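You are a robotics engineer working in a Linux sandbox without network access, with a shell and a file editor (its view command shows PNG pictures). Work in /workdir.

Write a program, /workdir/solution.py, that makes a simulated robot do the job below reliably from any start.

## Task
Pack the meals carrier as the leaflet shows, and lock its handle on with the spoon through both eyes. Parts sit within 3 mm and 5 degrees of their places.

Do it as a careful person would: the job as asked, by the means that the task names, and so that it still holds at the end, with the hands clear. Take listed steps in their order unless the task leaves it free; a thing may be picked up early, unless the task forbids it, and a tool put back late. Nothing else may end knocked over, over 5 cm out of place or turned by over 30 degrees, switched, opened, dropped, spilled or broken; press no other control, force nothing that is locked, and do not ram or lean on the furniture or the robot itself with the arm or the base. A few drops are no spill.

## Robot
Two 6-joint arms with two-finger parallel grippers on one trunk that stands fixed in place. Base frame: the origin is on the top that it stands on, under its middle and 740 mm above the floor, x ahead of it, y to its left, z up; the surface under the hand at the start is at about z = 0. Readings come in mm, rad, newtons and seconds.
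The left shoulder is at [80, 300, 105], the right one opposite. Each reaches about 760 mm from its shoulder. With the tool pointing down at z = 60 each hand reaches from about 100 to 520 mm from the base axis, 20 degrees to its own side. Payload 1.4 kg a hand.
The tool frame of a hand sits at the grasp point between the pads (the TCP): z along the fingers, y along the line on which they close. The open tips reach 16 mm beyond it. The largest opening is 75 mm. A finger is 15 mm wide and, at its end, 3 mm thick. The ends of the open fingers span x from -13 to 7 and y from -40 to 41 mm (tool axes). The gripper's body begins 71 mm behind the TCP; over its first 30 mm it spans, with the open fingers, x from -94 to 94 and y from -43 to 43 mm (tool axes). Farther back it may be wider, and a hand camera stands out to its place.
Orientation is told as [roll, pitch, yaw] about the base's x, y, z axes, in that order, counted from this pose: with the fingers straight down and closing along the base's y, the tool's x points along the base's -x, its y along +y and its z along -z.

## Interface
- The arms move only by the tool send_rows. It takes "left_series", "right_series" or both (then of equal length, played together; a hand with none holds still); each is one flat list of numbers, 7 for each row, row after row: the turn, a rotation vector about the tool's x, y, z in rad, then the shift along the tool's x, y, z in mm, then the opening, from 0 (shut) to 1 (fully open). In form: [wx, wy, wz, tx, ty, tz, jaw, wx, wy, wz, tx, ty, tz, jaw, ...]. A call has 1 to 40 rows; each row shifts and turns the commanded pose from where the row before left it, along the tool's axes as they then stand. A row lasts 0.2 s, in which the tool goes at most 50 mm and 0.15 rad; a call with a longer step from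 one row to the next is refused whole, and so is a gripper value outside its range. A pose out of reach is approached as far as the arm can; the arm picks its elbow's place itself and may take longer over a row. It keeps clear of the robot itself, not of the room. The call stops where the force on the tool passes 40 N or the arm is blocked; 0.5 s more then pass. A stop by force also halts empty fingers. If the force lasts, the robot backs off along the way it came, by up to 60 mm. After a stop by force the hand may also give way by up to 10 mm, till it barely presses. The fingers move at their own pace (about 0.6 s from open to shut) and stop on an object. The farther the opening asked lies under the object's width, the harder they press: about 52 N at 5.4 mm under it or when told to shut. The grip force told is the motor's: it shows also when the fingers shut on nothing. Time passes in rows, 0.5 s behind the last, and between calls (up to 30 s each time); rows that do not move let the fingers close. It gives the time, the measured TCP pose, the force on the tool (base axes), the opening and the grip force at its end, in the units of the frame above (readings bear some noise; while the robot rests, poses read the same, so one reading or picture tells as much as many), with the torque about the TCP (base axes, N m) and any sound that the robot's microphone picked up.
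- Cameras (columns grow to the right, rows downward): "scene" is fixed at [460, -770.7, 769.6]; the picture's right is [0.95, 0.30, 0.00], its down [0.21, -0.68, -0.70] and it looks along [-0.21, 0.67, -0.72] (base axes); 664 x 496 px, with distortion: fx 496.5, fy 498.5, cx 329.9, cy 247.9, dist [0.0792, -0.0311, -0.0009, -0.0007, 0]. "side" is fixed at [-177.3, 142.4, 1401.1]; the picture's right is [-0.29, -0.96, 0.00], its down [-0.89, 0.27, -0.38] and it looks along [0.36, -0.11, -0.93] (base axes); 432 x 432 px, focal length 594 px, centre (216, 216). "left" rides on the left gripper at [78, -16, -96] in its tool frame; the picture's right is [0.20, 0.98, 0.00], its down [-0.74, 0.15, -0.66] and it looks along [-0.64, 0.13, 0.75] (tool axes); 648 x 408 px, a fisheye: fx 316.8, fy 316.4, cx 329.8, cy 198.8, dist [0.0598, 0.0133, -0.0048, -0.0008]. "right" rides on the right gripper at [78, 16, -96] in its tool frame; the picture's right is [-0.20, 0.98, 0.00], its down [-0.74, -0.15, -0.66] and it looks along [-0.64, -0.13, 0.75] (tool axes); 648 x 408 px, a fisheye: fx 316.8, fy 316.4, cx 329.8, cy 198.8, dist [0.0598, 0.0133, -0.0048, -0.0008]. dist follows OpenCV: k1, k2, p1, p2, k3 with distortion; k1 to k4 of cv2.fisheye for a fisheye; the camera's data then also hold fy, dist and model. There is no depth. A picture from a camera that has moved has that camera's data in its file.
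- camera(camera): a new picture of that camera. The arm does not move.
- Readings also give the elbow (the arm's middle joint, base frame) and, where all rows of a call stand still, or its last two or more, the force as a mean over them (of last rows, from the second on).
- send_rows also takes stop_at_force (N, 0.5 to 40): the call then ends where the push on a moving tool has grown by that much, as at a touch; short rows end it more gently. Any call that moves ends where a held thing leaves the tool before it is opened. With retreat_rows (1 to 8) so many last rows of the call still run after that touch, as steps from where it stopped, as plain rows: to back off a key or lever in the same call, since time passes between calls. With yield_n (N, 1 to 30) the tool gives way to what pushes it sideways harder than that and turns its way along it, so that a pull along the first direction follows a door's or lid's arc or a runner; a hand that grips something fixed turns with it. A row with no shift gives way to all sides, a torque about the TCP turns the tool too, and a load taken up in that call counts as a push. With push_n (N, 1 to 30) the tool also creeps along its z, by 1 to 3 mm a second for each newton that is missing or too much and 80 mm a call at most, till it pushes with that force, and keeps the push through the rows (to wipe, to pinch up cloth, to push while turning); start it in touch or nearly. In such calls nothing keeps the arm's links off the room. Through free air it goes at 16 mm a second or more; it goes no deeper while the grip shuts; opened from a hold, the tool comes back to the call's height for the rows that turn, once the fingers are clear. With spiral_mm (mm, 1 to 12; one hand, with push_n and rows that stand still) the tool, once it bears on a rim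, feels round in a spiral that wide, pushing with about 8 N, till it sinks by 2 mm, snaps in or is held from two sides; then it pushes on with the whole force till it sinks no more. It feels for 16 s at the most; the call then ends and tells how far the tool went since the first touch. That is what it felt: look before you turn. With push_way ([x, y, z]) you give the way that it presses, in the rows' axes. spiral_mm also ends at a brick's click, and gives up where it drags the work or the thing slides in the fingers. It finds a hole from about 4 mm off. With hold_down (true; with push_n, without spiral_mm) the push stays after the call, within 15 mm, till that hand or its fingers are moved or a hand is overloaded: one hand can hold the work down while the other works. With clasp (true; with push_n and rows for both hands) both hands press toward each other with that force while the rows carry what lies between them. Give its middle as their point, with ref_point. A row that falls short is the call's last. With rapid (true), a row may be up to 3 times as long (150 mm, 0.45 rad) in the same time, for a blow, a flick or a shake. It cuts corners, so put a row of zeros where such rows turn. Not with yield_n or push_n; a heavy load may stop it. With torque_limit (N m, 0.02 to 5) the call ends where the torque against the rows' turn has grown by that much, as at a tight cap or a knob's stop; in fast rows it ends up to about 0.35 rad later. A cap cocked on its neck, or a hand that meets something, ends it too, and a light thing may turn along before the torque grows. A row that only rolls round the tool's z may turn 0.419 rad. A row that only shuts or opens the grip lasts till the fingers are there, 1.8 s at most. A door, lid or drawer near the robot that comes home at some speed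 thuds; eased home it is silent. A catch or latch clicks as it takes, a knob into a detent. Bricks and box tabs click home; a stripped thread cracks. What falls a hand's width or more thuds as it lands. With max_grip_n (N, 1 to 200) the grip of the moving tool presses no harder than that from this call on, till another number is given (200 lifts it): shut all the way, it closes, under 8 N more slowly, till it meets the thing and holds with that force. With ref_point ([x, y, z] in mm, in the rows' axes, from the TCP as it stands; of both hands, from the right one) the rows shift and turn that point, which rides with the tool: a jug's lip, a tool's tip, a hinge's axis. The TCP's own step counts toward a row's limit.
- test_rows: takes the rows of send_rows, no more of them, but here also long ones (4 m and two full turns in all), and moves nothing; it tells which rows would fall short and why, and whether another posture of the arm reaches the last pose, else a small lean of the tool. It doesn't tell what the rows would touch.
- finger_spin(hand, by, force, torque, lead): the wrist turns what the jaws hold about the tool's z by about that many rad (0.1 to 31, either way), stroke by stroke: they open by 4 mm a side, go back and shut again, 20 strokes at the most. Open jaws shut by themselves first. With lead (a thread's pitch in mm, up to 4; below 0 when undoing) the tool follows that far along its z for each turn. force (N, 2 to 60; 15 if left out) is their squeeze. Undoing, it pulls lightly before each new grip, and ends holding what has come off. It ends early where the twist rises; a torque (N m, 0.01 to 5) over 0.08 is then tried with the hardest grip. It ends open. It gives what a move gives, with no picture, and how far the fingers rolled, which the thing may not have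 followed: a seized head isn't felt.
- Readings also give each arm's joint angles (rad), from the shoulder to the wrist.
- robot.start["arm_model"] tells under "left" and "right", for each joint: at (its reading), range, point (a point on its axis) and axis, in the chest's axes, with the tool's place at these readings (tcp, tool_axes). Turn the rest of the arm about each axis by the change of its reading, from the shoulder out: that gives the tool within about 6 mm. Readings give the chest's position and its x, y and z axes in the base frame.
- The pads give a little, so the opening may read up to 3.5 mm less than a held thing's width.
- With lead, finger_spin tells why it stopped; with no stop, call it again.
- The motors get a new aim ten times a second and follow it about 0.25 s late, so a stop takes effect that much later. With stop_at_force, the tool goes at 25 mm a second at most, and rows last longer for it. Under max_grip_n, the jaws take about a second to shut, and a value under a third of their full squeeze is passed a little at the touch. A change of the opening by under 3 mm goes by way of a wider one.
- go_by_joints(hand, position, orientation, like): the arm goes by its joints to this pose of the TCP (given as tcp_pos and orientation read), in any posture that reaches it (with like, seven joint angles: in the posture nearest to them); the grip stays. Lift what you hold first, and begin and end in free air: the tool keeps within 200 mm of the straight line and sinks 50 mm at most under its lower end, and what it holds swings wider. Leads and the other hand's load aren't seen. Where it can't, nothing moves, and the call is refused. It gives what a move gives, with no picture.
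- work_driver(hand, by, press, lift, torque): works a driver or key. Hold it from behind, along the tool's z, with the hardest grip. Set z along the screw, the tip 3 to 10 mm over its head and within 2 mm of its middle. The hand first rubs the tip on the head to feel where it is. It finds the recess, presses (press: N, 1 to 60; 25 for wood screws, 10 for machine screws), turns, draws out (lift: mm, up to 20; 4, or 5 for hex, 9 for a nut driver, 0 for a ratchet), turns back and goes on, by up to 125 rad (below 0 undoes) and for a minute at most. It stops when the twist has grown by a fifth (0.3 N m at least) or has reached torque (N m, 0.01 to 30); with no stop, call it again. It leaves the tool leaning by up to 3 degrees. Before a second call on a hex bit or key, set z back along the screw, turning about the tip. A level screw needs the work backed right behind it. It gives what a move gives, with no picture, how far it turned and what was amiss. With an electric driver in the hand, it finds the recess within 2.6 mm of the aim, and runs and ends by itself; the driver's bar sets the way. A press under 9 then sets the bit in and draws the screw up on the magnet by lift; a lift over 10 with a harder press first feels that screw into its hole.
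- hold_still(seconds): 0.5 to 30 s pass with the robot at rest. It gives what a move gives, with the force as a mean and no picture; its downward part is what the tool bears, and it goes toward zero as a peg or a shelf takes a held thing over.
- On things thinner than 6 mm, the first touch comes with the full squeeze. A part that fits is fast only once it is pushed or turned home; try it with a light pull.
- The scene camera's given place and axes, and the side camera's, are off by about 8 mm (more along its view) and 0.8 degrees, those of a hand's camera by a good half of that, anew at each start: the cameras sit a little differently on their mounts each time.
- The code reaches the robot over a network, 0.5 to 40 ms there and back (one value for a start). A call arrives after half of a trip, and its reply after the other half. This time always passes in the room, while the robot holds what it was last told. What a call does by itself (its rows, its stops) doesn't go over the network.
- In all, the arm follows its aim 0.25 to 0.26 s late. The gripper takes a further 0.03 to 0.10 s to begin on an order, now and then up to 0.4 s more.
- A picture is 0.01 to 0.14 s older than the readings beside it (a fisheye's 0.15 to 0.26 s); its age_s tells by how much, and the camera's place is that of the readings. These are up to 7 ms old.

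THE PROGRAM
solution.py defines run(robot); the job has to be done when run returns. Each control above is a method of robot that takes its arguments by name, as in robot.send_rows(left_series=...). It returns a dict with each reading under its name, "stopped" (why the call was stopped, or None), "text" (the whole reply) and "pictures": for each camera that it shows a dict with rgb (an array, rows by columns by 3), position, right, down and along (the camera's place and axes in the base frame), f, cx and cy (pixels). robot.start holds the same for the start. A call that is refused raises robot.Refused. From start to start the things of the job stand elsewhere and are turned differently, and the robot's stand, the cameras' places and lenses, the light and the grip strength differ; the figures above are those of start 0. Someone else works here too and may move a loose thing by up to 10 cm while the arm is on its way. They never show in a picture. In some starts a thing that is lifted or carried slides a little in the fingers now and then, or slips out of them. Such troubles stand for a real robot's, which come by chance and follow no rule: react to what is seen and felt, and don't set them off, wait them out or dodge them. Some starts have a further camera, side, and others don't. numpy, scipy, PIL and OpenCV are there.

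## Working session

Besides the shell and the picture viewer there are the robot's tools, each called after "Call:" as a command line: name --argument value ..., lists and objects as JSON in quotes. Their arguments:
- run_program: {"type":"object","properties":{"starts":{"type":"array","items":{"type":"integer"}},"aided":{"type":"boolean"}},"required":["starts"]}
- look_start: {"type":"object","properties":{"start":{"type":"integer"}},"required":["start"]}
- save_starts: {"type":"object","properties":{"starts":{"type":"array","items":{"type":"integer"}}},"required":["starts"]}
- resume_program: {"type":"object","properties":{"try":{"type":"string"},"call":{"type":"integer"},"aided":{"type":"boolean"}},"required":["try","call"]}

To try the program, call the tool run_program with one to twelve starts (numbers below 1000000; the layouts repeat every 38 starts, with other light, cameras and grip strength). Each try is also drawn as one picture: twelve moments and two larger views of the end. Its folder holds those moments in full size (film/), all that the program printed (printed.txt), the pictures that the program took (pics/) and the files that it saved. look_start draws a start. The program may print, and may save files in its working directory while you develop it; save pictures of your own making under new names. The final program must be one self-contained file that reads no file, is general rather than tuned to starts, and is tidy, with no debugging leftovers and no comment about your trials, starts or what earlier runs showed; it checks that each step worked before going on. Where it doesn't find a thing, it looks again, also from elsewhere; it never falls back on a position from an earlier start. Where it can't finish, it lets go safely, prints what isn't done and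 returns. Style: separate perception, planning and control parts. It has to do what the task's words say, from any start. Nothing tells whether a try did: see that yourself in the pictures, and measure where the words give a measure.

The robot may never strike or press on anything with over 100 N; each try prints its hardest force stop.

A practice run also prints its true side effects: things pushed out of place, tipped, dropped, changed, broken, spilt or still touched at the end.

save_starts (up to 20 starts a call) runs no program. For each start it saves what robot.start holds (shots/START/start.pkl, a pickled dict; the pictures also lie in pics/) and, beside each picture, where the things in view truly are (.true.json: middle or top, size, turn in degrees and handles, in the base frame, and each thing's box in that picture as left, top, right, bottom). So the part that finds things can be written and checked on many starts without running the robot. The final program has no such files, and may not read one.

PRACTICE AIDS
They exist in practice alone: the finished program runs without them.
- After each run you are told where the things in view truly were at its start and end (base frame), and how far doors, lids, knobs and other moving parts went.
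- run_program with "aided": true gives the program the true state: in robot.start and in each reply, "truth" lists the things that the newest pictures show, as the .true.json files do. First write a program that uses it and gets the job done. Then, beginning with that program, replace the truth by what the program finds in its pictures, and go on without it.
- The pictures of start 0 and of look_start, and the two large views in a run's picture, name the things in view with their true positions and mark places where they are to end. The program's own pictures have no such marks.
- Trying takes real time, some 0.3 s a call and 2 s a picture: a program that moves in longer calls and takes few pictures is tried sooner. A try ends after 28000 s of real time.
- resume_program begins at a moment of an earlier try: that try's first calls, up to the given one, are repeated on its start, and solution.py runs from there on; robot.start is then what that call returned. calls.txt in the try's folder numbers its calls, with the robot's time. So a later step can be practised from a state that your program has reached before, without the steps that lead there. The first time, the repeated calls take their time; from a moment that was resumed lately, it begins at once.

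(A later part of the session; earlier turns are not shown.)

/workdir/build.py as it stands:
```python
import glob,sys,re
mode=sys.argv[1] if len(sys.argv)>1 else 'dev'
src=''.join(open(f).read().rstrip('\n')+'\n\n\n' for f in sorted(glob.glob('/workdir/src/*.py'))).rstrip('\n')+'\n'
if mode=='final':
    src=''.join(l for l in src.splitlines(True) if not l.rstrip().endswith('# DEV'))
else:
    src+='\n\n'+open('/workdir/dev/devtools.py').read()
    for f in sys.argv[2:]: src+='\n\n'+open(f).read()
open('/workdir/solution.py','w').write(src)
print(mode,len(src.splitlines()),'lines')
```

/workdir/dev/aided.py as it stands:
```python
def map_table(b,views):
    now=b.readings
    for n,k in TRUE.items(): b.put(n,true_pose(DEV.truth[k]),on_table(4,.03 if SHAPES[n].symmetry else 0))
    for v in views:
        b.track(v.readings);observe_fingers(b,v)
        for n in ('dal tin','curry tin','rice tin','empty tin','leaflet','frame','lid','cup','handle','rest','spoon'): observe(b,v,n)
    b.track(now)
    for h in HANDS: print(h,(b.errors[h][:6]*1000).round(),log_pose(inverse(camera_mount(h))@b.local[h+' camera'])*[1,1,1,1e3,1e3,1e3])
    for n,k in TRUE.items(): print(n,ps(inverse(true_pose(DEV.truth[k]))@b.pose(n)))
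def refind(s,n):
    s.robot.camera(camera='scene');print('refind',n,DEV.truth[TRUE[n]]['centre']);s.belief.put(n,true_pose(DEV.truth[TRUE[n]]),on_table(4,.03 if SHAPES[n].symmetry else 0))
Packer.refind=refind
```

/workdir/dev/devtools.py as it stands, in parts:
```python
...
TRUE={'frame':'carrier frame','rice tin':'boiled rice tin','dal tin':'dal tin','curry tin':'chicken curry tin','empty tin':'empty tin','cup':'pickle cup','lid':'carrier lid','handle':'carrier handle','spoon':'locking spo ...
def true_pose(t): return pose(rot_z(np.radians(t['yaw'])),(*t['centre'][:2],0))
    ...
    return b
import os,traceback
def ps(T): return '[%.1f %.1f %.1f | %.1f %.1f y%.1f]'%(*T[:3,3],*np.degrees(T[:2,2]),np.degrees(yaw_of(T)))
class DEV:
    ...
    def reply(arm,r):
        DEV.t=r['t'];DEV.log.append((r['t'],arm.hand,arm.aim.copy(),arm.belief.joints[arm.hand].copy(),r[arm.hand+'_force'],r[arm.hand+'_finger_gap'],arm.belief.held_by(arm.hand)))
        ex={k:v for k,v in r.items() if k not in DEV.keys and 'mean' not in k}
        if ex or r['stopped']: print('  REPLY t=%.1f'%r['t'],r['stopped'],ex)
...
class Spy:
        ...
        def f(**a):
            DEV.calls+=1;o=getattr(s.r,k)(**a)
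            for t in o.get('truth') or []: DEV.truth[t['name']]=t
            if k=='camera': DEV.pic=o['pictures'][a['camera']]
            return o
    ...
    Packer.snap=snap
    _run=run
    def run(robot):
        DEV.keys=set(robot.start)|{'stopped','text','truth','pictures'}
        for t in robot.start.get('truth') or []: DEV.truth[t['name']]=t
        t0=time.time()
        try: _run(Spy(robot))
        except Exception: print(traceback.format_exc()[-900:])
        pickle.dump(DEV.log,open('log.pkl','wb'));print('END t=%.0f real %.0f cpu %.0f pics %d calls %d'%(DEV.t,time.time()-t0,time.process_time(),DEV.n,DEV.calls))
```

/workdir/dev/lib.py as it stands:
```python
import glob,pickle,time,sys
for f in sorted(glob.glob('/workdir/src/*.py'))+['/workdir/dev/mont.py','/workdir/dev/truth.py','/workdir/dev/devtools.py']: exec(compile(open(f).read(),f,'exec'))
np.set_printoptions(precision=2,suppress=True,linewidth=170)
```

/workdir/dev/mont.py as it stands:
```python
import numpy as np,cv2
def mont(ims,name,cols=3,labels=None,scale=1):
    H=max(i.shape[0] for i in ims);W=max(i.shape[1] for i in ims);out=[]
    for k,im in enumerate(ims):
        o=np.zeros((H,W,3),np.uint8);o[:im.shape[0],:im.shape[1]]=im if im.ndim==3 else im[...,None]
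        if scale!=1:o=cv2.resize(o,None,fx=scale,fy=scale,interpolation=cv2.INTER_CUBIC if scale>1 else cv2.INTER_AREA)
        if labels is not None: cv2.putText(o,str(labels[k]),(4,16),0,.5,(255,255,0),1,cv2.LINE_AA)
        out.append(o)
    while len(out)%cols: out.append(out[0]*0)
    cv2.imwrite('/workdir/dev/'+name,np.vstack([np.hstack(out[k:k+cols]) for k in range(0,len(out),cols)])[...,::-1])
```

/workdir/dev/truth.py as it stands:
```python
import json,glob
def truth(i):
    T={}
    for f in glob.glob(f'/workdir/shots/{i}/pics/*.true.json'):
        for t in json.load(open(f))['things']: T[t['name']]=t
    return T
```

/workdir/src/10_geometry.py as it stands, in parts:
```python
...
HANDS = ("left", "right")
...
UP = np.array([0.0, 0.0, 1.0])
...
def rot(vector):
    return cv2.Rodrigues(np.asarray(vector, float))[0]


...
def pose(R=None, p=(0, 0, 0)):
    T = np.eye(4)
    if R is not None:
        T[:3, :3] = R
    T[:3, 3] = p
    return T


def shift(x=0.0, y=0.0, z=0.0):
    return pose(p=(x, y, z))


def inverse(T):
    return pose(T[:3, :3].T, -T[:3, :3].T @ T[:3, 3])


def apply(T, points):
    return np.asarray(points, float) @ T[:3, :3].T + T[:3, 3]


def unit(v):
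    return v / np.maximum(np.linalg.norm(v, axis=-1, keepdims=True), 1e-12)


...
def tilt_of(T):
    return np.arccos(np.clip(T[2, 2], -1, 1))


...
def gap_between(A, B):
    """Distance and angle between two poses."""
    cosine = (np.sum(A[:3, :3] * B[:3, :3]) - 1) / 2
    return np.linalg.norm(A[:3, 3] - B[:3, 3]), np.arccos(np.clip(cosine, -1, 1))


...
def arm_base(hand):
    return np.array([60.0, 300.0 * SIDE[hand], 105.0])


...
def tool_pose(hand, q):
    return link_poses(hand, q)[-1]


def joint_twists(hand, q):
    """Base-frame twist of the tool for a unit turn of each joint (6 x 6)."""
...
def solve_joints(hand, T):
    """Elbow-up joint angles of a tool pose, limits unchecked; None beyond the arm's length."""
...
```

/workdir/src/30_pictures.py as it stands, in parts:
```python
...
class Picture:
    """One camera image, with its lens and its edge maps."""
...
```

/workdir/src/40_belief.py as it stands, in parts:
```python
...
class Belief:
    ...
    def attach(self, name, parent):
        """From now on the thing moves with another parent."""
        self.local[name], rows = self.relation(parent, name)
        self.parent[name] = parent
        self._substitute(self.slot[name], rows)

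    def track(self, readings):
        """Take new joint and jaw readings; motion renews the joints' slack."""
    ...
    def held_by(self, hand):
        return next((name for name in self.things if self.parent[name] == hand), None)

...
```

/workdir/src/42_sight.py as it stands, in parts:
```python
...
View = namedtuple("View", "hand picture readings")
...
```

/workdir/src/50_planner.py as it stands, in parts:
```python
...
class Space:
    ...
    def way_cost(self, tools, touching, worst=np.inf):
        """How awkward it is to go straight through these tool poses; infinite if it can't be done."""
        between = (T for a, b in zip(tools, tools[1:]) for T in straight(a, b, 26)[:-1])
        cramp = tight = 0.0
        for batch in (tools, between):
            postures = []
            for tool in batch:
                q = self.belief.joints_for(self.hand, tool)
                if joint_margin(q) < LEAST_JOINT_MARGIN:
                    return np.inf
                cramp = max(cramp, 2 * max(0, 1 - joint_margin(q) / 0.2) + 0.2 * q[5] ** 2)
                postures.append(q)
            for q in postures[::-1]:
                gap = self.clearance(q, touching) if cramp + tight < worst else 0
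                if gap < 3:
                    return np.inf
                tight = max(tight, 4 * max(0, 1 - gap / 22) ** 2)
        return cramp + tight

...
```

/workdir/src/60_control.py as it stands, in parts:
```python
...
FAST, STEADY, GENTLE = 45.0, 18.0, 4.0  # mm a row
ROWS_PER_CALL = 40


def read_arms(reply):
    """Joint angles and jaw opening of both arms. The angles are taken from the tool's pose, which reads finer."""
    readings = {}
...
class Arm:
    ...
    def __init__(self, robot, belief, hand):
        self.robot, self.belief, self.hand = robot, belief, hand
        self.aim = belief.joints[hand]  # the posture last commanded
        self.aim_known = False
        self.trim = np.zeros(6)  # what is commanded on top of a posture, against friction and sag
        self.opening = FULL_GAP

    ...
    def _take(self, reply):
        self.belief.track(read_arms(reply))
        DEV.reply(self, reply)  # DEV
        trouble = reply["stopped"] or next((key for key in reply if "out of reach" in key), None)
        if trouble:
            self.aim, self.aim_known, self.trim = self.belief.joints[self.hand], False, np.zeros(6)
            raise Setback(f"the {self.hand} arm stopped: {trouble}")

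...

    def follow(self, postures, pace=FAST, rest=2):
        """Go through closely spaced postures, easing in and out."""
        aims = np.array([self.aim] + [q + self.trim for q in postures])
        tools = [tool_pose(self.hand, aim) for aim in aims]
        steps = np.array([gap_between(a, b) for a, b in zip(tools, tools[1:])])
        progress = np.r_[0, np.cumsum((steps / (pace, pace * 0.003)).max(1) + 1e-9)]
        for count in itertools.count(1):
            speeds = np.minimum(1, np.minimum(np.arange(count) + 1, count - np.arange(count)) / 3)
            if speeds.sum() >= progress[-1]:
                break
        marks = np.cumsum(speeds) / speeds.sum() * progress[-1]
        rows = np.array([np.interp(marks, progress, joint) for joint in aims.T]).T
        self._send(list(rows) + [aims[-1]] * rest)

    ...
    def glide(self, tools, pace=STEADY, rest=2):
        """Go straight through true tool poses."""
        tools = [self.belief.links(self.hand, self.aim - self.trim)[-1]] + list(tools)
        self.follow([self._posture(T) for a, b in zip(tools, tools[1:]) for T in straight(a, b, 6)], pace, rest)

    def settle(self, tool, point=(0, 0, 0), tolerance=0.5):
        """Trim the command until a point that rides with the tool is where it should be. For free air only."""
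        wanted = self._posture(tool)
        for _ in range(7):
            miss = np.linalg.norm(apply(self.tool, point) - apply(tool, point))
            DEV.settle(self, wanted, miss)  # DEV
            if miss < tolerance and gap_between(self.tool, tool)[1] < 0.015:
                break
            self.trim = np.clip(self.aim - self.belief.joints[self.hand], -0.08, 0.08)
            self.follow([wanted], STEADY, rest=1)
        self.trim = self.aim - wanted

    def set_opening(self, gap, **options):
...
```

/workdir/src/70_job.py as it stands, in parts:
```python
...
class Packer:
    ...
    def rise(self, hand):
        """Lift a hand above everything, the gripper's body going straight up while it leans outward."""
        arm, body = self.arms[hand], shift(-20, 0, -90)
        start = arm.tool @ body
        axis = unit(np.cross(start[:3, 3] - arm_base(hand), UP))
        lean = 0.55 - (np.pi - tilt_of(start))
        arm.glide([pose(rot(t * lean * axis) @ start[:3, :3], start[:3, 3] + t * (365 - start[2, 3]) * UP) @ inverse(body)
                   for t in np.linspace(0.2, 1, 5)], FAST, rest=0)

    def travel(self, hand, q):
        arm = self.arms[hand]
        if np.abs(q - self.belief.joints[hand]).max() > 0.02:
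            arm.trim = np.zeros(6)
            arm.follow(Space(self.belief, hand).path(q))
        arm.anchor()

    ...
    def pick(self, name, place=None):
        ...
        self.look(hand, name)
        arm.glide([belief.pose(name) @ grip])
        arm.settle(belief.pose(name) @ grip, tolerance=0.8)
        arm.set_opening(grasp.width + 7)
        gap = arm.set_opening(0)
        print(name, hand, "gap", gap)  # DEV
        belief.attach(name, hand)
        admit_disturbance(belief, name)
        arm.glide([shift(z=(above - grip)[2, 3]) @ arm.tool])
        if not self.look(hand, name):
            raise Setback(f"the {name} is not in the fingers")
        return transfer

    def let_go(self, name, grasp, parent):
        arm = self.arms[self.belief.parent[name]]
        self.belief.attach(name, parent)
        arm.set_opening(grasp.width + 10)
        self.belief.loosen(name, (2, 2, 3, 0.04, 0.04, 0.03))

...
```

Call:
run_program --starts '[37]' --aided true

```text
start 37: the program ran to its end; ended at 2 s after 1 calls; force stops 0; side effects: none; picture: runs/007_start37/film.png
truly, at the start (base frame, mm): carrier frame middle [227.0, 69.0, 110.0], turned 24.0 degrees; boiled rice tin middle [196.0, 274.0, 24.0], turned -103.0 degrees; dal tin middle [208.0, -100.0, 24.0], turned -171.0 degrees; chicken curry tin middle [310.0, 458.0, 24.0], turned -12.0 degrees; empty tin middle [313.0, -323.0, 24.0], turned 179.0 degrees; pickle cup middle [367.0, -47.0, 14.0], turned 49.0 degrees; carrier lid middle [519.0, 411.0, 12.0], turned 49.0 degrees; carrier handle middle [449.0, 196.0, 30.0], turned -91.0 degrees; locking spoon middle [430.0, -204.0, 24.0], turned -107.0 degrees; spoon rest middle [430.0, -202.0, 12.0], turned -107.0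 degrees; leaflet middle [627.0, 10.0, 133.0], turned -82.0 degrees; dough roll middle [170.0, -640.0, 37.0], turned -90.0 degrees; steel saucer middle [170.0, -640.0, 6.0], turned -90.0 degrees
truly, at the end (base frame, mm): carrier frame middle [227.0, 69.0, 110.0], turned 24.0 degrees; boiled rice tin middle [196.0, 274.0, 24.0], turned -103.0 degrees; dal tin middle [208.0, -100.0, 24.0], turned -171.0 degrees; chicken curry tin middle [310.0, 458.0, 24.0], turned -12.0 degrees; empty tin middle [313.0, -323.0, 24.0], turned 179.0 degrees; pickle cup middle [367.0, -47.0, 14.0], turned 49.0 degrees; carrier lid middle [519.0, 411.0, 12.0], turned 49.0 degrees; carrier handle middle [449.0, 196.0, 30.0], turned -91.0 degrees; locking spoon middle [430.0, -204.0, 24.0], turned -107.0 degrees; spoon rest middle [430.0, -202.0, 12.0], turned -107.0 degrees; leaflet middle [627.0, 10.0, 133.0], turned -82.0 degrees; dough roll middle [170.0, -640.0, 37.0], turned -90.0 degrees; steel saucer middle [170.0, -640.0, 6.0], turned -90.0 degrees
  REPLY t=1.8 None {"left joints allow a turn about the tool's z of": [2.094, -2.094]}
.py", line 1524, in run
    packer.survey()
    ~~~~~~~~~~~~~^^
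  File "solution.py", line 1359, in survey
    self.rise(hand)
    ~~~~~~~~~^^^^^^
  File "solution.py", line 1377, in rise
    arm.glide([pose(rot(t * lean * axis) @ start[:3, :3], start[:3, 3] + t * (365 - start[2, 3]) * UP) @ inverse(body)
    ~~~~~~~~~^^^^^^^^^^^^^^^^^^^^^^^^^^^^^^^^^^^^^^^^^^^^^^^^^^^^^^^^^^^^^^^^^^^^^^^^^^^^^^^^^^^^^^^^^^^^^^^^^^^^^^^^^
               for t in np.linspace(0.2, 1, 5)], FAST, rest=0)
               ^^^^^^^^^^^^^^^^^^^^^^^^^^^^^^^^^^^^^^^^^^^^^^^
  File "solution.py", line 1308, in glide
    self.follow([self._posture(T) for a, b in zip(tools, tools[1:]) for T in straight(a, b, 6)], pace, rest)
                 ~~~~~~~~~~~~~^^^
  File "solution.py", line 1302, in _posture
    raise Setback(f"the {self.hand} arm can't reach that far")
<run_path>.Setback: the right arm can't reach that far

END t=2 real 1 cpu 0 pics 0 calls 1
```

```bash
cd /workdir && python - <<'E'
s=open('src/70_job.py').read()
a=s.index("        lean = 0.55");b=s.index("    def travel")
s=s[:a]+'''        lean = 0.6 - (np.pi - tilt_of(start))
        top = pose(rot(lean * axis) @ start[:3, :3], (*start[:2, 3], 365)) @ inverse(body)
        arm.follow(np.linspace(arm.aim, solve_joints(hand, top), 20)[1:], rest=0)

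'''+s[b:]
open('src/70_job.py','w').write(s)
s=open('dev/devtools.py').read()
s=s.replace("and 'mean' not in k}","and 'mean' not in k and 'allow a turn' not in k}").replace("print(traceback.format_exc()[-900:])","print('EXC',[(f.name,f.lineno) for f in traceback.extract_tb(sys.exc_info()[2])],repr(sys.exc_info()[1]))").replace("import os,traceback","import os,traceback,sys")
open('dev/devtools.py','w').write(s)
E
cd dev && cat > t.py <<'E'
from lib import *
for i in (0,16,31,33,37):
  s=pickle.load(open(f'../shots/{i}/start.pkl','rb'))
  for h,(q,_) in read_arms(s).items():
    body=shift(-20,0,-90);start=tool_pose(h,q)@body;axis=unit(np.cross(start[:3,3]-arm_base(h),UP))
    top=pose(rot((0.6-(np.pi-tilt_of(start)))*axis)@start[:3,:3],(*start[:2,3],365))@inverse(body);e=solve_joints(h,top)
    print(i,h,e,top[:3,3],(tool_pose(h,(q+e)/2)@body-start)[:3,3])
E
python t.py; cd ..; python build.py dev dev/aided.py
```

```text
0 left [0.01 0.3  0.88 1.42 1.57 0.01] [447.99 296.94 277.58] [11.7  -0.07 80.77]
0 right [0.01 0.33 0.84 1.45 1.57 0.01] [ 448.   -296.63  277.07] [10.7   0.06 76.8 ]
16 left [-0.29  0.28  0.91  1.41  1.59 -0.29] [426.51 424.54 278.14] [11.3   3.36 81.2 ]
16 right [0.01 0.32 0.85 1.44 1.56 0.01] [ 448.74 -296.18  277.23] [10.71  0.07 76.99]
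31 left [-1.36 -0.17  1.46  1.26  1.63 -1.37] [ 73.85 622.67 289.41] [ 2.27 11.15 75.31]
31 right [0.01 0.29 0.89 1.41 1.56 0.01] [ 449.27 -296.17  277.87] [12.63  0.08 84.2 ]
33 left [ 0.01 -0.09  1.33  1.35  1.57  0.01] [357.76 296.93 278.06] [ 9.78 -0.07 67.78]
33 right [0.01 0.32 0.84 1.44 1.56 0.01] [ 449.74 -295.44  277.32] [10.96  0.07 78.  ]
37 left [0.01 0.28 0.91 1.38 1.56 0.01] [452.68 296.28 278.48] [10.35 -0.07 76.53]
37 right [0.01 0.33 0.83 1.47 1.57 0.01] [ 445.89 -296.38  276.74] [10.71  0.08 76.52]
dev 1605 lines
```

Call:
run_program --starts '[37]' --aided true

```text
start 37: the program ran to its end; ended at 150 s after 76 calls; force stops 0; side effects: carrier boiled rice is still touched; picture: runs/008_start37/film.png
truly, at the start (base frame, mm): carrier frame middle [227.0, 69.0, 110.0], turned 24.0 degrees; boiled rice tin middle [196.0, 274.0, 24.0], turned -103.0 degrees; dal tin middle [208.0, -100.0, 24.0], turned -171.0 degrees; chicken curry tin middle [310.0, 458.0, 24.0], turned -12.0 degrees; empty tin middle [313.0, -323.0, 24.0], turned 179.0 degrees; pickle cup middle [367.0, -47.0, 14.0], turned 49.0 degrees; carrier lid middle [519.0, 411.0, 12.0], turned 49.0 degrees; carrier handle middle [449.0, 196.0, 30.0], turned -91.0 degrees; locking spoon middle [430.0, -204.0, 24.0], turned -107.0 degrees; spoon rest middle [430.0, -202.0, 12.0], turned -107.0 degrees; leaflet middle [627.0, 10.0, 133.0], turned -82.0 degrees; dough roll middle [170.0, -640.0, 37.0], turned -90.0 degrees; steel saucer middle [170.0, -640.0, 6.0], turned -90.0 degrees
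truly, at the end (base frame, mm): carrier frame middle [302.0, 101.0, 110.0], turned 65.0 degrees; boiled rice tin middle [196.0, 265.0, 82.0], turned -102.0 degrees; dal tin middle [208.0, -100.0, 24.0], turned -171.0 degrees; chicken curry tin middle [310.0, 458.0, 24.0], turned -12.0 degrees; empty tin middle [313.0, -323.0, 24.0], turned 179.0 degrees; pickle cup middle [367.0, -47.0, 14.0], turned 49.0 degrees; carrier lid middle [519.0, 411.0, 12.0], turned 49.0 degrees; carrier handle middle [449.0, 196.0, 30.0], turned -91.0 degrees; locking spoon middle [430.0, -204.0, 24.0], turned -107.0 degrees; leaflet middle [627.0, 10.0, 133.0], turned -82.0 degrees
.3 d 0.1/0.0 W[430.3 -202.6 -0.0 | -0.0 -0.0 y-107.2]
   #9 r spoon     n80 sup 0.93 z0.6 d 0.1/0.1 W[429.3 -205.1 0.0 | -0.0 0.0 y-107.1]
   #10 r dal tin   n117 sup 0.85 z1.5 d 2.3/0.2 W[209.1 -99.5 0.4 | -0.1 -0.0 y-171.1]
   #10 r empty tin n122 sup 0.69 z0.7 d 0.3/0.0 W[312.2 -323.8 0.2 | -0.0 0.0 y179.0]
   #10 r rest      n82 sup 0.77 z1.6 d 0.6/0.1 W[430.2 -203.1 -0.3 | 0.0 -0.0 y-107.3]
   #10 r spoon     n71 sup 0.93 z0.6 d 0.1/0.1 W[429.2 -205.1 0.1 | -0.0 0.0 y-107.2]
   #11 r empty tin n150 sup 0.77 z1.1 d 1.5/0.2 W[311.3 -323.3 -1.1 | 0.2 -0.0 y179.0]
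left [ -3.   1.  -4. -84. -23.  20.] [ 4.48  0.76  3.31 -3.01  9.6   9.96]
right [  2.   1.   1. -46.  10. -66.] [-0.09  1.6   0.22 -5.08 -3.1  -3.65]
frame [0.2 0.3 0.0 | 0.0 0.0 y0.1]
rice tin [-1.4 0.3 0.0 | 0.0 0.0 y-0.0]
dal tin [1.0 -0.5 0.0 | 0.0 0.0 y0.0]
curry tin [0.9 1.5 0.0 | 0.0 0.0 y0.0]
empty tin [0.7 0.9 0.0 | 0.0 0.0 y-0.0]
cup [-0.3 0.0 0.0 | 0.0 0.0 y-0.0]
lid [0.5 -0.2 0.0 | 0.0 0.0 y-0.0]
handle [-0.1 0.9 0.0 | 0.0 0.0 y0.1]
spoon [1.2 -0.3 0.0 | 0.0 0.0 y-0.2]
rest [0.5 0.5 0.0 | 0.0 0.0 y-0.2]
leaflet [0.0 0.1 0.0 | 0.0 0.0 y-0.3]
site (300,100,64) rank 0.6 l [0.1 1.7 0.7 0.9 0.3 2.5 0.4 0.8 0.4]
site (255,115,70) rank 0.8 l [0.1 2.1 0.7 1.2 0.3 2.5 0.4 0.6 0.5]
site (270,70,66) rank 0.8 l [0.1 1.5 0.3 1.2 0.3 2.6 0.4 0.5 0.8]
site (300,145,67) rank 0.9 l [ 0.1  1.7  1.2  1.2  0.9  2.4  0.4 10.   0.4]
site (210,100,75) rank 1.0 l [0.2 1.6 0.8 1.  0.3 2.6 0.8 0.6 0.8]
   #12 l frame     n96 sup 0.79 z1.4 d 2.1/0.2 W[228.4 68.2 1.0 | -0.1 0.2 y24.0]
   settle 0.7
   #13 l frame     n147 sup 0.78 z1.5 d 1.0/0.3 W[227.2 68.6 0.7 | -0.0 0.3 y24.1]
frame left gap 2.9
   settle 1.5 1.1 1.5 1.3 1.0 1.2 0.5
   #14 l frame     n112 sup 0.87 z0.2 d 0.6/0.3 W[217.4 78.5 70.6 | 1.4 -1.6 y23.9]
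   settle 14.1 5.7 1.1
   #15 l frame     n112 sup 0.88 z0.2 d 0.1/0.0 W[299.7 100.7 12.9 | -0.1 0.1 y65.0]
   #16 l frame     n58 sup 0.79 z1.6 d 1.9/0.7 W[302.9 100.6 -0.3 | 0.1 0.2 y65.6]
   #17 r rice tin  n87 sup 0.63 z2.9 d 5.3/0.5 W[192.0 274.9 2.9 | 0.4 -0.3 y-102.9]
   settle 4.6 1.4
   #18 r rice tin  n137 sup 0.85 z0.9 d 0.4/0.2 W[196.0 274.7 -0.2 | 0.1 0.2 y-103.0]
rice tin right gap 3.8
   settle 7.8 0.9 1.0 0.9 0.7
   #19 r rice tin  n127 sup 0.70 z0.7 d 2.4/0.6 W[195.9 264.1 59.4 | 0.5 2.7 y-102.4]
EXC [('run', 1589), ('run', 1529), ('pack', 1478), ('reach', 1388), ('travel', 1384), ('path', 980)] Setback('no free path for the right arm')
END t=150 real 192 cpu 37 pics 20 calls 76
```

```bash
cd /workdir/dev
cat > t.py <<'E'
from lib import *
L=pickle.load(open('../runs/008_start37/log.pkl','rb'));pa={}
for t,h,a,q,f,g,n in L[17:]:
    T=tool_pose(h,q);w=-UP;tau=np.r_[w,np.cross(T[:3,3],w)]@joint_twists(h,q)
    print('%.0f'%t,h[0],'da',np.rint((a-pa.get(h,a))*1e3).astype(int),'lag',np.round((a-q)*1e3,1),f,g,n and tau.round().astype(int)[1:]);pa[h]=a
E
python t.py; grep -E '^   #([0-9]|1[01]) ' ../runs/008_start37/printed.txt | awk '{printf "%s %s:%s/%s; ", $1,$3,($4=="tin"?$5:$4),($4=="tin"?$7:$6)}'
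```

```text
54 r da [0 0 0 0 0 0] lag [-1.2 -6.   4.6  0.8  4.3  2.4] [0.5, -0.4, 0.3] 75.0 None
57 r da [ 280  -60 -180  -10  450 -430] lag [ 3.5 -1.4 -9.  11.7  9.5 -4.5] [0.0, -0.9, -0.3] 75.0 None
61 r da [  -60   330   -40  -110  -319 -1510] lag [ 2.3  0.6  0.7 -4.9  2.7 -1.1] [-0.4, -0.4, -0.6] 75.0 None
94 l da [0 0 0 0 0 0] lag [ 1.1  2.9  6.4 -5.7  0.8  2.1] [0.4, 0.6, -0.4] 75.0 None
96 l da [0 0 0 0 0 0] lag [ 1.4  3.5  2.2 -2.4  1.8  0.7] [-0.1, -0.7, -0.5] 33.6 None
98 l da [   0  -71  222 -155   -1    0] lag [ 0.8 -4.8  7.6 -7.9  0.7 -2.6] [-0.2, -0.8, 1.0] 33.6 None
99 l da [   1  -43  173 -130    1    1] lag [ 2.2 -2.4  2.9 -3.4 -2.2 -1.6] [0.3, 0.5, 0.2] 33.6 None
100 l da [  0  -4  14 -12  -1   1] lag [ 3.3 -6.7  7.9 -8.7 -2.4  0.3] [-0.1, -0.1, -0.4] 33.6 None
102 l da [ 3 -6  8 -8 -3  0] lag [ 2.3 -4.4  8.8 -9.1 -0.9  0.7] [0.9, -0.2, 0.2] 33.6 None
102 l da [-1  2  1  0  2  0] lag [-0.6  0.6  1.5 -5.9 -1.2 -1.1] [1.0, 0.4, -1.0] 33.6 None
103 l da [-3  5 -7  3  0 -2] lag [ 0.1  5.6 -5.7 -2.9  0.8 -2.4] [-0.2, 0.1, 0.4] 33.6 None
104 l da [ 1  5 -7  3  2 -1] lag [ 2.3  2.8 -6.7 -0.5  4.2 -1.5] [0.1, 0.2, -0.8] 33.6 None
105 l da [ 2 -3 -1  2  3  1] lag [ 2.   0.9 -5.1  2.7  4.  -2.2] [0.6, 0.0, -1.1] 33.6 None
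106 l da [ 0 -2  2  3  0 -1] lag [ 0.9 -1.4 -2.4 -0.3 -1.1 -1.6] [-0.3, 0.0, 0.8] 33.6 None
108 l da [0 0 0 0 0 0] lag [-4.   0.5  0.1 -2.3 -5.6 -4. ] [0.4, -0.1, -0.4] 9.2 None
109 l da [0 0 0 0 0 0] lag [-2.7 -0.1  0.5 -2.5 -2.  -4.6] [0.0, -0.7, 0.2] 2.9 None
111 l da [   2  119 -419  300    4    0] lag [ -3.5  -5.5 -14.2 -22.3   6.2 -11.8] [0.0, 1.1, -2.3] 2.9 [242 311  95   3   0]
114 l da [-134  253 -216   32  361  463] lag [ -3.5   3.1 -25.2  -6.7  16.5  -4.8] [-0.7, 0.9, -2.6] 2.9 [299 304  83 -30   3]
116 l da [   2 -101  376 -276    5    2] lag [  1.6 -13.8  -4.1 -16.9  20.1  -6.9] [-1.1, 0.0, -2.4] 2.9 [300 328  82 -30   3]
117 l da [  2 -14  -4 -17  20  -7] lag [  2.1 -14.1 -12.1 -17.4  30.  -11.1] [0.1, 0.8, -1.5] 2.9 [302 333  88 -31   3]
118 l da [ 1  0 -8 -1 10 -4] lag [ -0.1  -9.7 -14.2 -18.4  24.6 -15.2] [0.5, 0.2, -2.5] 2.9 [302 334  90 -33   3]
121 l da [  1 -12  68 -56   1   0] lag [  1.  -14.5  -0.6 -22.9  25.3 -12.1] [0.7, -0.4, -1.6] 2.9 [303 338  91 -33   3]
122 l da [0 0 0 0 0 0] lag [  0.  -14.9  -0.3 -20.   18.1 -10. ] [-1.0, -0.1, -0.6] 13.0 None
123 l da [0 0 0 0 0 0] lag [ 3.2 -6.3  0.1 -5.8 21.7 -2. ] [0.1, 0.4, 0.2] 33.8 None
126 l da [  -3  106 -450  312    7  -11] lag [ 6.5 -4.2  2.5  1.9  6.1  0.5] [-0.3, 2.3, -1.4] 33.8 None
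129 l da [-934 -261   17   32 -368 -354] lag [ -7.    1.2 -13.3   8.5 -10.9  -8. ] [0.6, -0.2, 0.4] 33.8 None
134 r da [1207 1069 -380 -581 -109  -24] lag [  3.8  11.9 -13.2   1.7  -2.4   4.6] [-0.3, -1.0, 0.2] 75.0 None
136 r da [0 0 0 0 0 0] lag [ 2.2  6.1 -6.3  1.8 -1.8  1.9] [-0.9, -0.1, -0.7] 30.4 None
137 r da [   5  -25  183 -167   -3    7] lag [  1.1 -12.4  11.  -11.3  -2.4   1.3] [0.5, 0.8, -0.1] 30.4 None
138 r da [  1 -12  11 -12  -2   1] lag [  2.8 -10.3   2.7  -6.    6.1   1.3] [0.0, 0.0, -0.5] 30.4 None
140 r da [   1   19  107 -126    1    1] lag [-0.3  2.6 12.  -7.9 -0.2  0.1] [-0.5, -0.3, -0.1] 30.4 None
141 r da [ 0  3  7 -8  1  0] lag [ 0.4  5.5  2.1 -4.6  1.6  0.9] [-0.2, 0.4, 0.9] 30.4 None
142 r da [-1 18 -9  7  4  0] lag [ 0.2  3.   3.9 -5.1  2.5 -0.4] [-1.1, -0.6, -0.6] 30.4 None
143 r da [ 0 -3  2  0  1 -1] lag [-0.   0.4  5.5 -5.2  3.4 -1.6] [-0.6, -1.3, -0.4] 30.4 None
144 r da [ 0 -3  2  0  1 -1] lag [ 0.5 -1.9  6.8 -5.5  4.1 -3.1] [0.0, -0.6, 0.5] 30.4 None
145 r da [ 1 -2  1  0  1 -1] lag [ 0.4 -3.2  7.4 -6.1  1.8 -3.6] [0.2, 0.3, 0.0] 30.4 None
147 r da [0 0 0 0 0 0] lag [ 0.6 -5.   9.9 -8.7  1.2 -4.1] [0.7, 0.6, -0.5] 10.4 None
148 r da [0 0 0 0 0 0] lag [ 0.4 -3.6  6.1 -4.3  1.1 -4.3] [0.4, 0.8, -0.7] 3.8 None
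150 r da [  -2  -13 -284  299    2    0] lag [  0.3 -11.2 -25.9  -9.9  -2.3   2.8] [-0.3, -0.4, -3.3] 3.8 [553 371 119  12  -3]
#0 leaflet:n86/0.99; #1 dal:n108/0.75; #1 curry:n60/0.95; #1 rice:n116/0.61; #1 empty:n81/0.73; #1 leaflet:n77/1.00; #1 frame:n309/0.78; #1 cup:n80/0.87; #1 handle:n99/0.97; #1 rest:n84/0.81; #1 spoon:n92/0.95; #2 rice:n159/0.53; #2 leaflet:n90/1.00; #2 frame:n180/0.87; #2 lid:n88/0.79; #2 handle:n116/0.97; #3 dal:n162/0.78; #3 rice:n80/0.64; #3 leaflet:n122/0.98; #3 frame:n324/0.83; #3 lid:n74/0.83; #3 cup:n80/0.88; #3 handle:n114/0.96; #3 rest:n63/0.80; #3 spoon:n54/0.96; #4 curry:n110/0.88; #4 rice:n127/0.72; #4 frame:n182/0.81; #4 lid:n108/0.86; #4 handle:n119/0.95; #5 curry:n161/0.81; #5 rice:n40/0.60; #5 lid:n108/0.84; #6 leaflet:n76/0.99; #7 dal:n134/0.76; #7 curry:n162/0.71; #7 empty:n159/0.82; #7 leaflet:n81/1.00; #7 frame:n153/0.71; #7 lid:n108/0.82; #7 cup:n80/0.64; #7 handle:n98/0.84; #7 rest:n87/0.77; #7 spoon:n92/0.94; #8 dal:n92/0.99; #8 empty:n75/0.77; #8 leaflet:n88/0.99; #8 cup:n80/0.78; #8 rest:n78/0.76; #8 spoon:n70/0.98; #9 dal:n157/0.80; #9 leaflet:n111/1.00; #9 frame:n219/0.79; #9 cup:n80/0.71; #9 handle:n78/0.84; #9 rest:n67/0.82; #9 spoon:n80/0.93; #10 dal:n117/0.85; #10 empty:n122/0.69; #10 rest:n82/0.77; #10 spoon:n71/0.93; #11 empty:n150/0.77; 
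```

```bash
cd /workdir && python - <<'E'
s=open('src/60_control.py').read()
s=s.replace('''ROWS_PER_CALL = 40
''','''ROWS_PER_CALL = 40
STIFFNESS = 1000.0 * np.array([80, 80, 80, 10, 10, 10])  # N mm / rad
WEIGHT = {"frame": 2.3, "rice tin": 3.1, "dal tin": 3.1, "curry tin": 3.1, "empty tin": 1.6,
          "cup": 0.5, "lid": 0.9, "handle": 0.8, "spoon": 0.3}  # N
''')
s=s.replace('''        self.aim = belief.joints[hand]  # the posture last commanded
        self.aim_known = False
        self.trim = np.zeros(6)  # what is commanded on top of a posture, against friction and sag
''','''        self.posture = self.aim = belief.joints[hand]  # as last wanted, and as commanded for that
        self.aim_known = False
        self.trim = np.zeros(6)  # what is commanded on top of a posture, against friction
        self.bearing = False  # whether the part in the fingers hangs on the arm
''')
s=s.replace('''            self.aim, self.aim_known, self.trim = self.belief.joints[self.hand], False, np.zeros(6)
''','''            self.posture = self.aim = self.belief.joints[self.hand]
            self.aim_known, self.trim = False, np.zeros(6)
''')
s=s.replace('''    def follow(self''','''    def _sag(self, q):
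        """How far the soft joints give under the load."""
        load = self.belief.held_by(self.hand)
        if not (load and self.bearing):
            return np.zeros(6)
        centre, weight = apply(tool_pose(self.hand, q) @ self.belief.local[load], (0, 0, 20)), -WEIGHT[load] * UP
        return np.r_[weight, np.cross(centre, weight)] @ joint_twists(self.hand, q) / STIFFNESS

    def follow(self''')
s=s.replace("[q + self.trim for q in postures])","[q + self.trim - self._sag(q) for q in postures])\n        self.posture = postures[-1]")
s=s.replace("self.aim - self.trim)[-1]","self.posture)[-1]")
s=s.replace("np.clip(self.aim - self.belief.joints[self.hand], -0.08, 0.08)","np.clip(self.trim + self.posture - self.belief.joints[self.hand], -0.05, 0.05)")
s=s.replace("        self.trim = self.aim - wanted\n","")
open('src/60_control.py','w').write(s)
s=open('src/70_job.py').read()
s=s.replace('''        arm.glide([shift(z=(above - grip)[2, 3]) @ arm.tool])
''','''        arm.bearing, arm.trim = True, np.zeros(6)
        arm.glide([shift(z=(above - grip)[2, 3]) @ arm.tool])
''')
s=s.replace('''        self.belief.attach(name, parent)
''','''        arm.bearing = False
        arm.follow([arm.posture], GENTLE)
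        self.belief.attach(name, parent)
''')
open('src/70_job.py','w').write(s)
s=open('src/50_planner.py').read()
s=s.replace("+ 0.2 * q[5] ** 2)","+ 0.2 * q[5] ** 2 + 4 * max(0, q[1] - 0.6))")
open('src/50_planner.py','w').write(s)
s=open('dev/devtools.py').read()
s=s.replace('''    _run=run
''','''    _pack=Packer.pack
    def checkpoint(s,n):
        print('== %s call %d t=%.0f'%(n,DEV.calls,DEV.t))
        pickle.dump((s.belief.__dict__,{h:{k:v for k,v in a.__dict__.items() if k not in('robot','belief')} for h,a in s.arms.items()},DEV.pic,DEV.calls,DEV.n,DEV.truth,DEV.keys),open('ck_%s.pkl'%n.split()[0],'wb'))
    def pack(s,n):
        checkpoint(s,n);return _pack(s,n)
    Packer.pack=pack
    def restore(robot,path):
        B,A,pic,DEV.calls,DEV.n,DEV.truth,DEV.keys=pickle.load(open(path,'rb'))
        robot.start=pickle.load(open('/workdir/shots/0/start.pkl','rb'));p=Packer(robot);p.belief.__dict__.update(B)
        for h in HANDS: p.arms[h].__dict__.update(A[h]);p.latest[h]=View(h,Picture(pic),p.belief.readings)
        DEV.pic=pic;return p
    _run=run
''')
open('dev/devtools.py','w').write(s)
s=open('dev/aided.py').read()
s=s.replace("    now=b.readings\n","    now=b.readings;DEV.quiet=True\n").replace("    b.track(now)\n","    b.track(now);DEV.quiet=False\n").replace("    for n,k in TRUE.items(): print(n,ps(inverse(true_pose(DEV.truth[k]))@b.pose(n)))\n","    print([(n,round(float(gap_between(true_pose(DEV.truth[k]),b.pose(n))[0]),1)) for n,k in TRUE.items()])\n")
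open('dev/aided.py','w').write(s)
E
python build.py dev dev/aided.py
```

```text
dev 1633 lines
```

Call:
run_program --starts '[37]' --aided true

```text
start 37: the program ran to its end; ended at 580 s after 405 calls; force stops 0; side effects: none; picture: runs/009_start37/film.png
truly, at the start (base frame, mm): carrier frame middle [227.0, 69.0, 110.0], turned 24.0 degrees; boiled rice tin middle [196.0, 274.0, 24.0], turned -103.0 degrees; dal tin middle [208.0, -100.0, 24.0], turned -171.0 degrees; chicken curry tin middle [310.0, 458.0, 24.0], turned -12.0 degrees; empty tin middle [313.0, -323.0, 24.0], turned 179.0 degrees; pickle cup middle [367.0, -47.0, 14.0], turned 49.0 degrees; carrier lid middle [519.0, 411.0, 12.0], turned 49.0 degrees; carrier handle middle [449.0, 196.0, 30.0], turned -91.0 degrees; locking spoon middle [430.0, -204.0, 24.0], turned -107.0 degrees; spoon rest middle [430.0, -202.0, 12.0], turned -107.0 degrees; leaflet middle [627.0, 10.0, 133.0], turned -82.0 degrees; dough roll middle [170.0, -640.0, 37.0], turned -90.0 degrees; steel saucer middle [170.0, -640.0, 6.0], turned -90.0 degrees
truly, at the end (base frame, mm): carrier frame middle [303.0, 96.0, 110.0], turned 69.0 degrees; boiled rice tin middle [303.0, 97.0, 29.0], turned -174.0 degrees; dal tin middle [304.0, 96.0, 71.0], turned -152.0 degrees; chicken curry tin middle [304.0, 95.0, 113.0], turned -110.0 degrees; empty tin middle [303.0, 95.0, 155.0], turned -122.0 degrees; pickle cup middle [305.0, 93.0, 149.0], turned 30.0 degrees; carrier lid middle [303.0, 96.0, 185.0], turned -2.0 degrees; carrier handle middle [303.0, 95.0, 227.0], turned -110.0 degrees; locking spoon middle [297.0, 79.0, 201.0], turned -111.0 degrees; spoon rest middle [430.0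, -202.0, 12.0], turned -107.0 degrees
dle    n102 sup 0.81 z1.3 d 0.4/0.2 [-1.3 -0.2 197.2 | 0.1 0.3 y-179.3]
   #93 r frame     n73 sup 0.72 z1.3 d 0.3/0.1 W[302.3 96.5 -0.2 | 0.0 0.1 y68.6]
SEATED handle t=503 [-1.1 -0.2 197.4 | 0.1 0.3 y-179.2] ('true', array([ -0.9,  -0.4, 227. ]), 0, [197.0, 257.0], [303.0, 96.0, 110.0], 69.0)
== spoon call 340 t=503
   #94 r spoon     n92 sup 0.90 z2.0 d 1.5/0.3 W[430.3 -204.8 0.9 | -0.2 -0.0 y-107.4]
   settle 1.0
   #95 r spoon     n92 sup 0.83 z1.2 d 0.8/0.2 W[429.6 -204.4 0.6 | -0.1 0.1 y-107.2]
spoon right gap 27.4
   settle 0.8
   #96 r spoon     n61 sup 0.75 z1.7 d 4.7/2.7 W[426.3 -208.0 75.0 | -2.1 1.1 y-107.1]
   #97 r spoon     n57 sup 0.70 z2.2 d 1.0/2.2 [-182.8 2.3 179.2 | 0.1 -2.2 y-179.9]
   #97 r frame     n101 sup 0.82 z0.5 d 0.2/0.2 W[302.5 96.6 0.2 | -0.1 0.0 y68.8]
   #98 l frame     n161 sup 0.75 z1.3 d 1.7/0.2 W[301.1 95.7 -0.6 | 0.2 -0.0 y68.6]
   settle 1.7 1.8 0.1 1.6 1.5 0.4
   #99 r spoon     n59 sup 0.56 z1.7 d 0.7/0.8 [-168.2 -0.2 179.5 | 0.0 -0.9 y-179.9]
   #99 r frame     n96 sup 0.81 z1.7 d 1.8/0.3 W[303.9 95.2 0.1 | -0.1 0.0 y68.4]
   #100 l frame     n155 sup 0.74 z0.4 d 0.1/0.0 W[302.5 95.9 -0.1 | -0.0 -0.0 y68.6]
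   settle 1.3 4.0 0.6 2.8 0.7 0.4 2.5 1.2 2.2 2.4 1.2 0.6 0.5
   #101 r spoon     n42 sup 0.74 z2.2 d 0.7/0.3 [-54.7 -0.6 179.8 | 0.3 0.1 y179.9]
   #101 r frame     n123 sup 0.92 z1.0 d 0.8/0.1 W[302.8 96.5 0.1 | -0.0 -0.1 y68.5]
   #102 l spoon     n49 sup 0.71 z2.6 d 1.6/0.3 [-54.1 0.0 178.9 | 0.2 0.4 y-179.9]
   #102 l frame     n151 sup 0.69 z0.7 d 0.3/0.0 W[302.8 95.9 0.0 | 0.0 -0.0 y68.6]
   settle 1.1 1.1 1.0 1.0 2.2 1.6 0.7 2.0 0.6 0.6 1.3 0.7 0.5
   #103 r spoon     n38 sup 0.54 z0.7 d 0.5/0.1 [-20.3 -0.3 179.6 | 0.2 0.4 y179.9]
   #103 r frame     n116 sup 0.87 z0.9 d 0.9/0.0 W[302.0 96.5 -0.4 | 0.0 0.0 y68.6]
   #104 l spoon     n62 sup 0.79 z2.7 d 2.2/0.5 [-18.6 -0.5 179.8 | -0.2 0.4 y-179.8]
   #104 l frame     n153 sup 0.75 z2.2 d 1.1/0.1 W[302.5 96.1 -0.1 | 0.1 -0.1 y68.6]
   #105 r spoon     n68 sup 0.57 z0.9 d 2.2/0.7 [-17.7 -0.9 178.1 | 0.2 -0.1 y-179.7]
   #105 r frame     n125 sup 0.79 z1.1 d 0.3/0.2 W[302.3 96.1 -0.3 | -0.0 0.2 y68.6]
   #106 l spoon     n62 sup 0.74 z1.3 d 0.4/0.2 [-18.0 -1.2 178.6 | -0.0 -0.1 y-179.9]
   #106 l frame     n152 sup 0.74 z1.0 d 0.2/0.1 W[302.6 96.2 -0.0 | 0.1 -0.0 y68.6]
SEATED spoon t=574 [-17.9 -1.0 178.6 | 0.0 -0.1 y-179.8] ('true', array([-18. ,  -0.5, 201. ]), 0, [198.0, 205.0], [303.0, 96.0, 110.0], 69.0)
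END t=580 real 749 cpu 74 pics 107 calls 405
```

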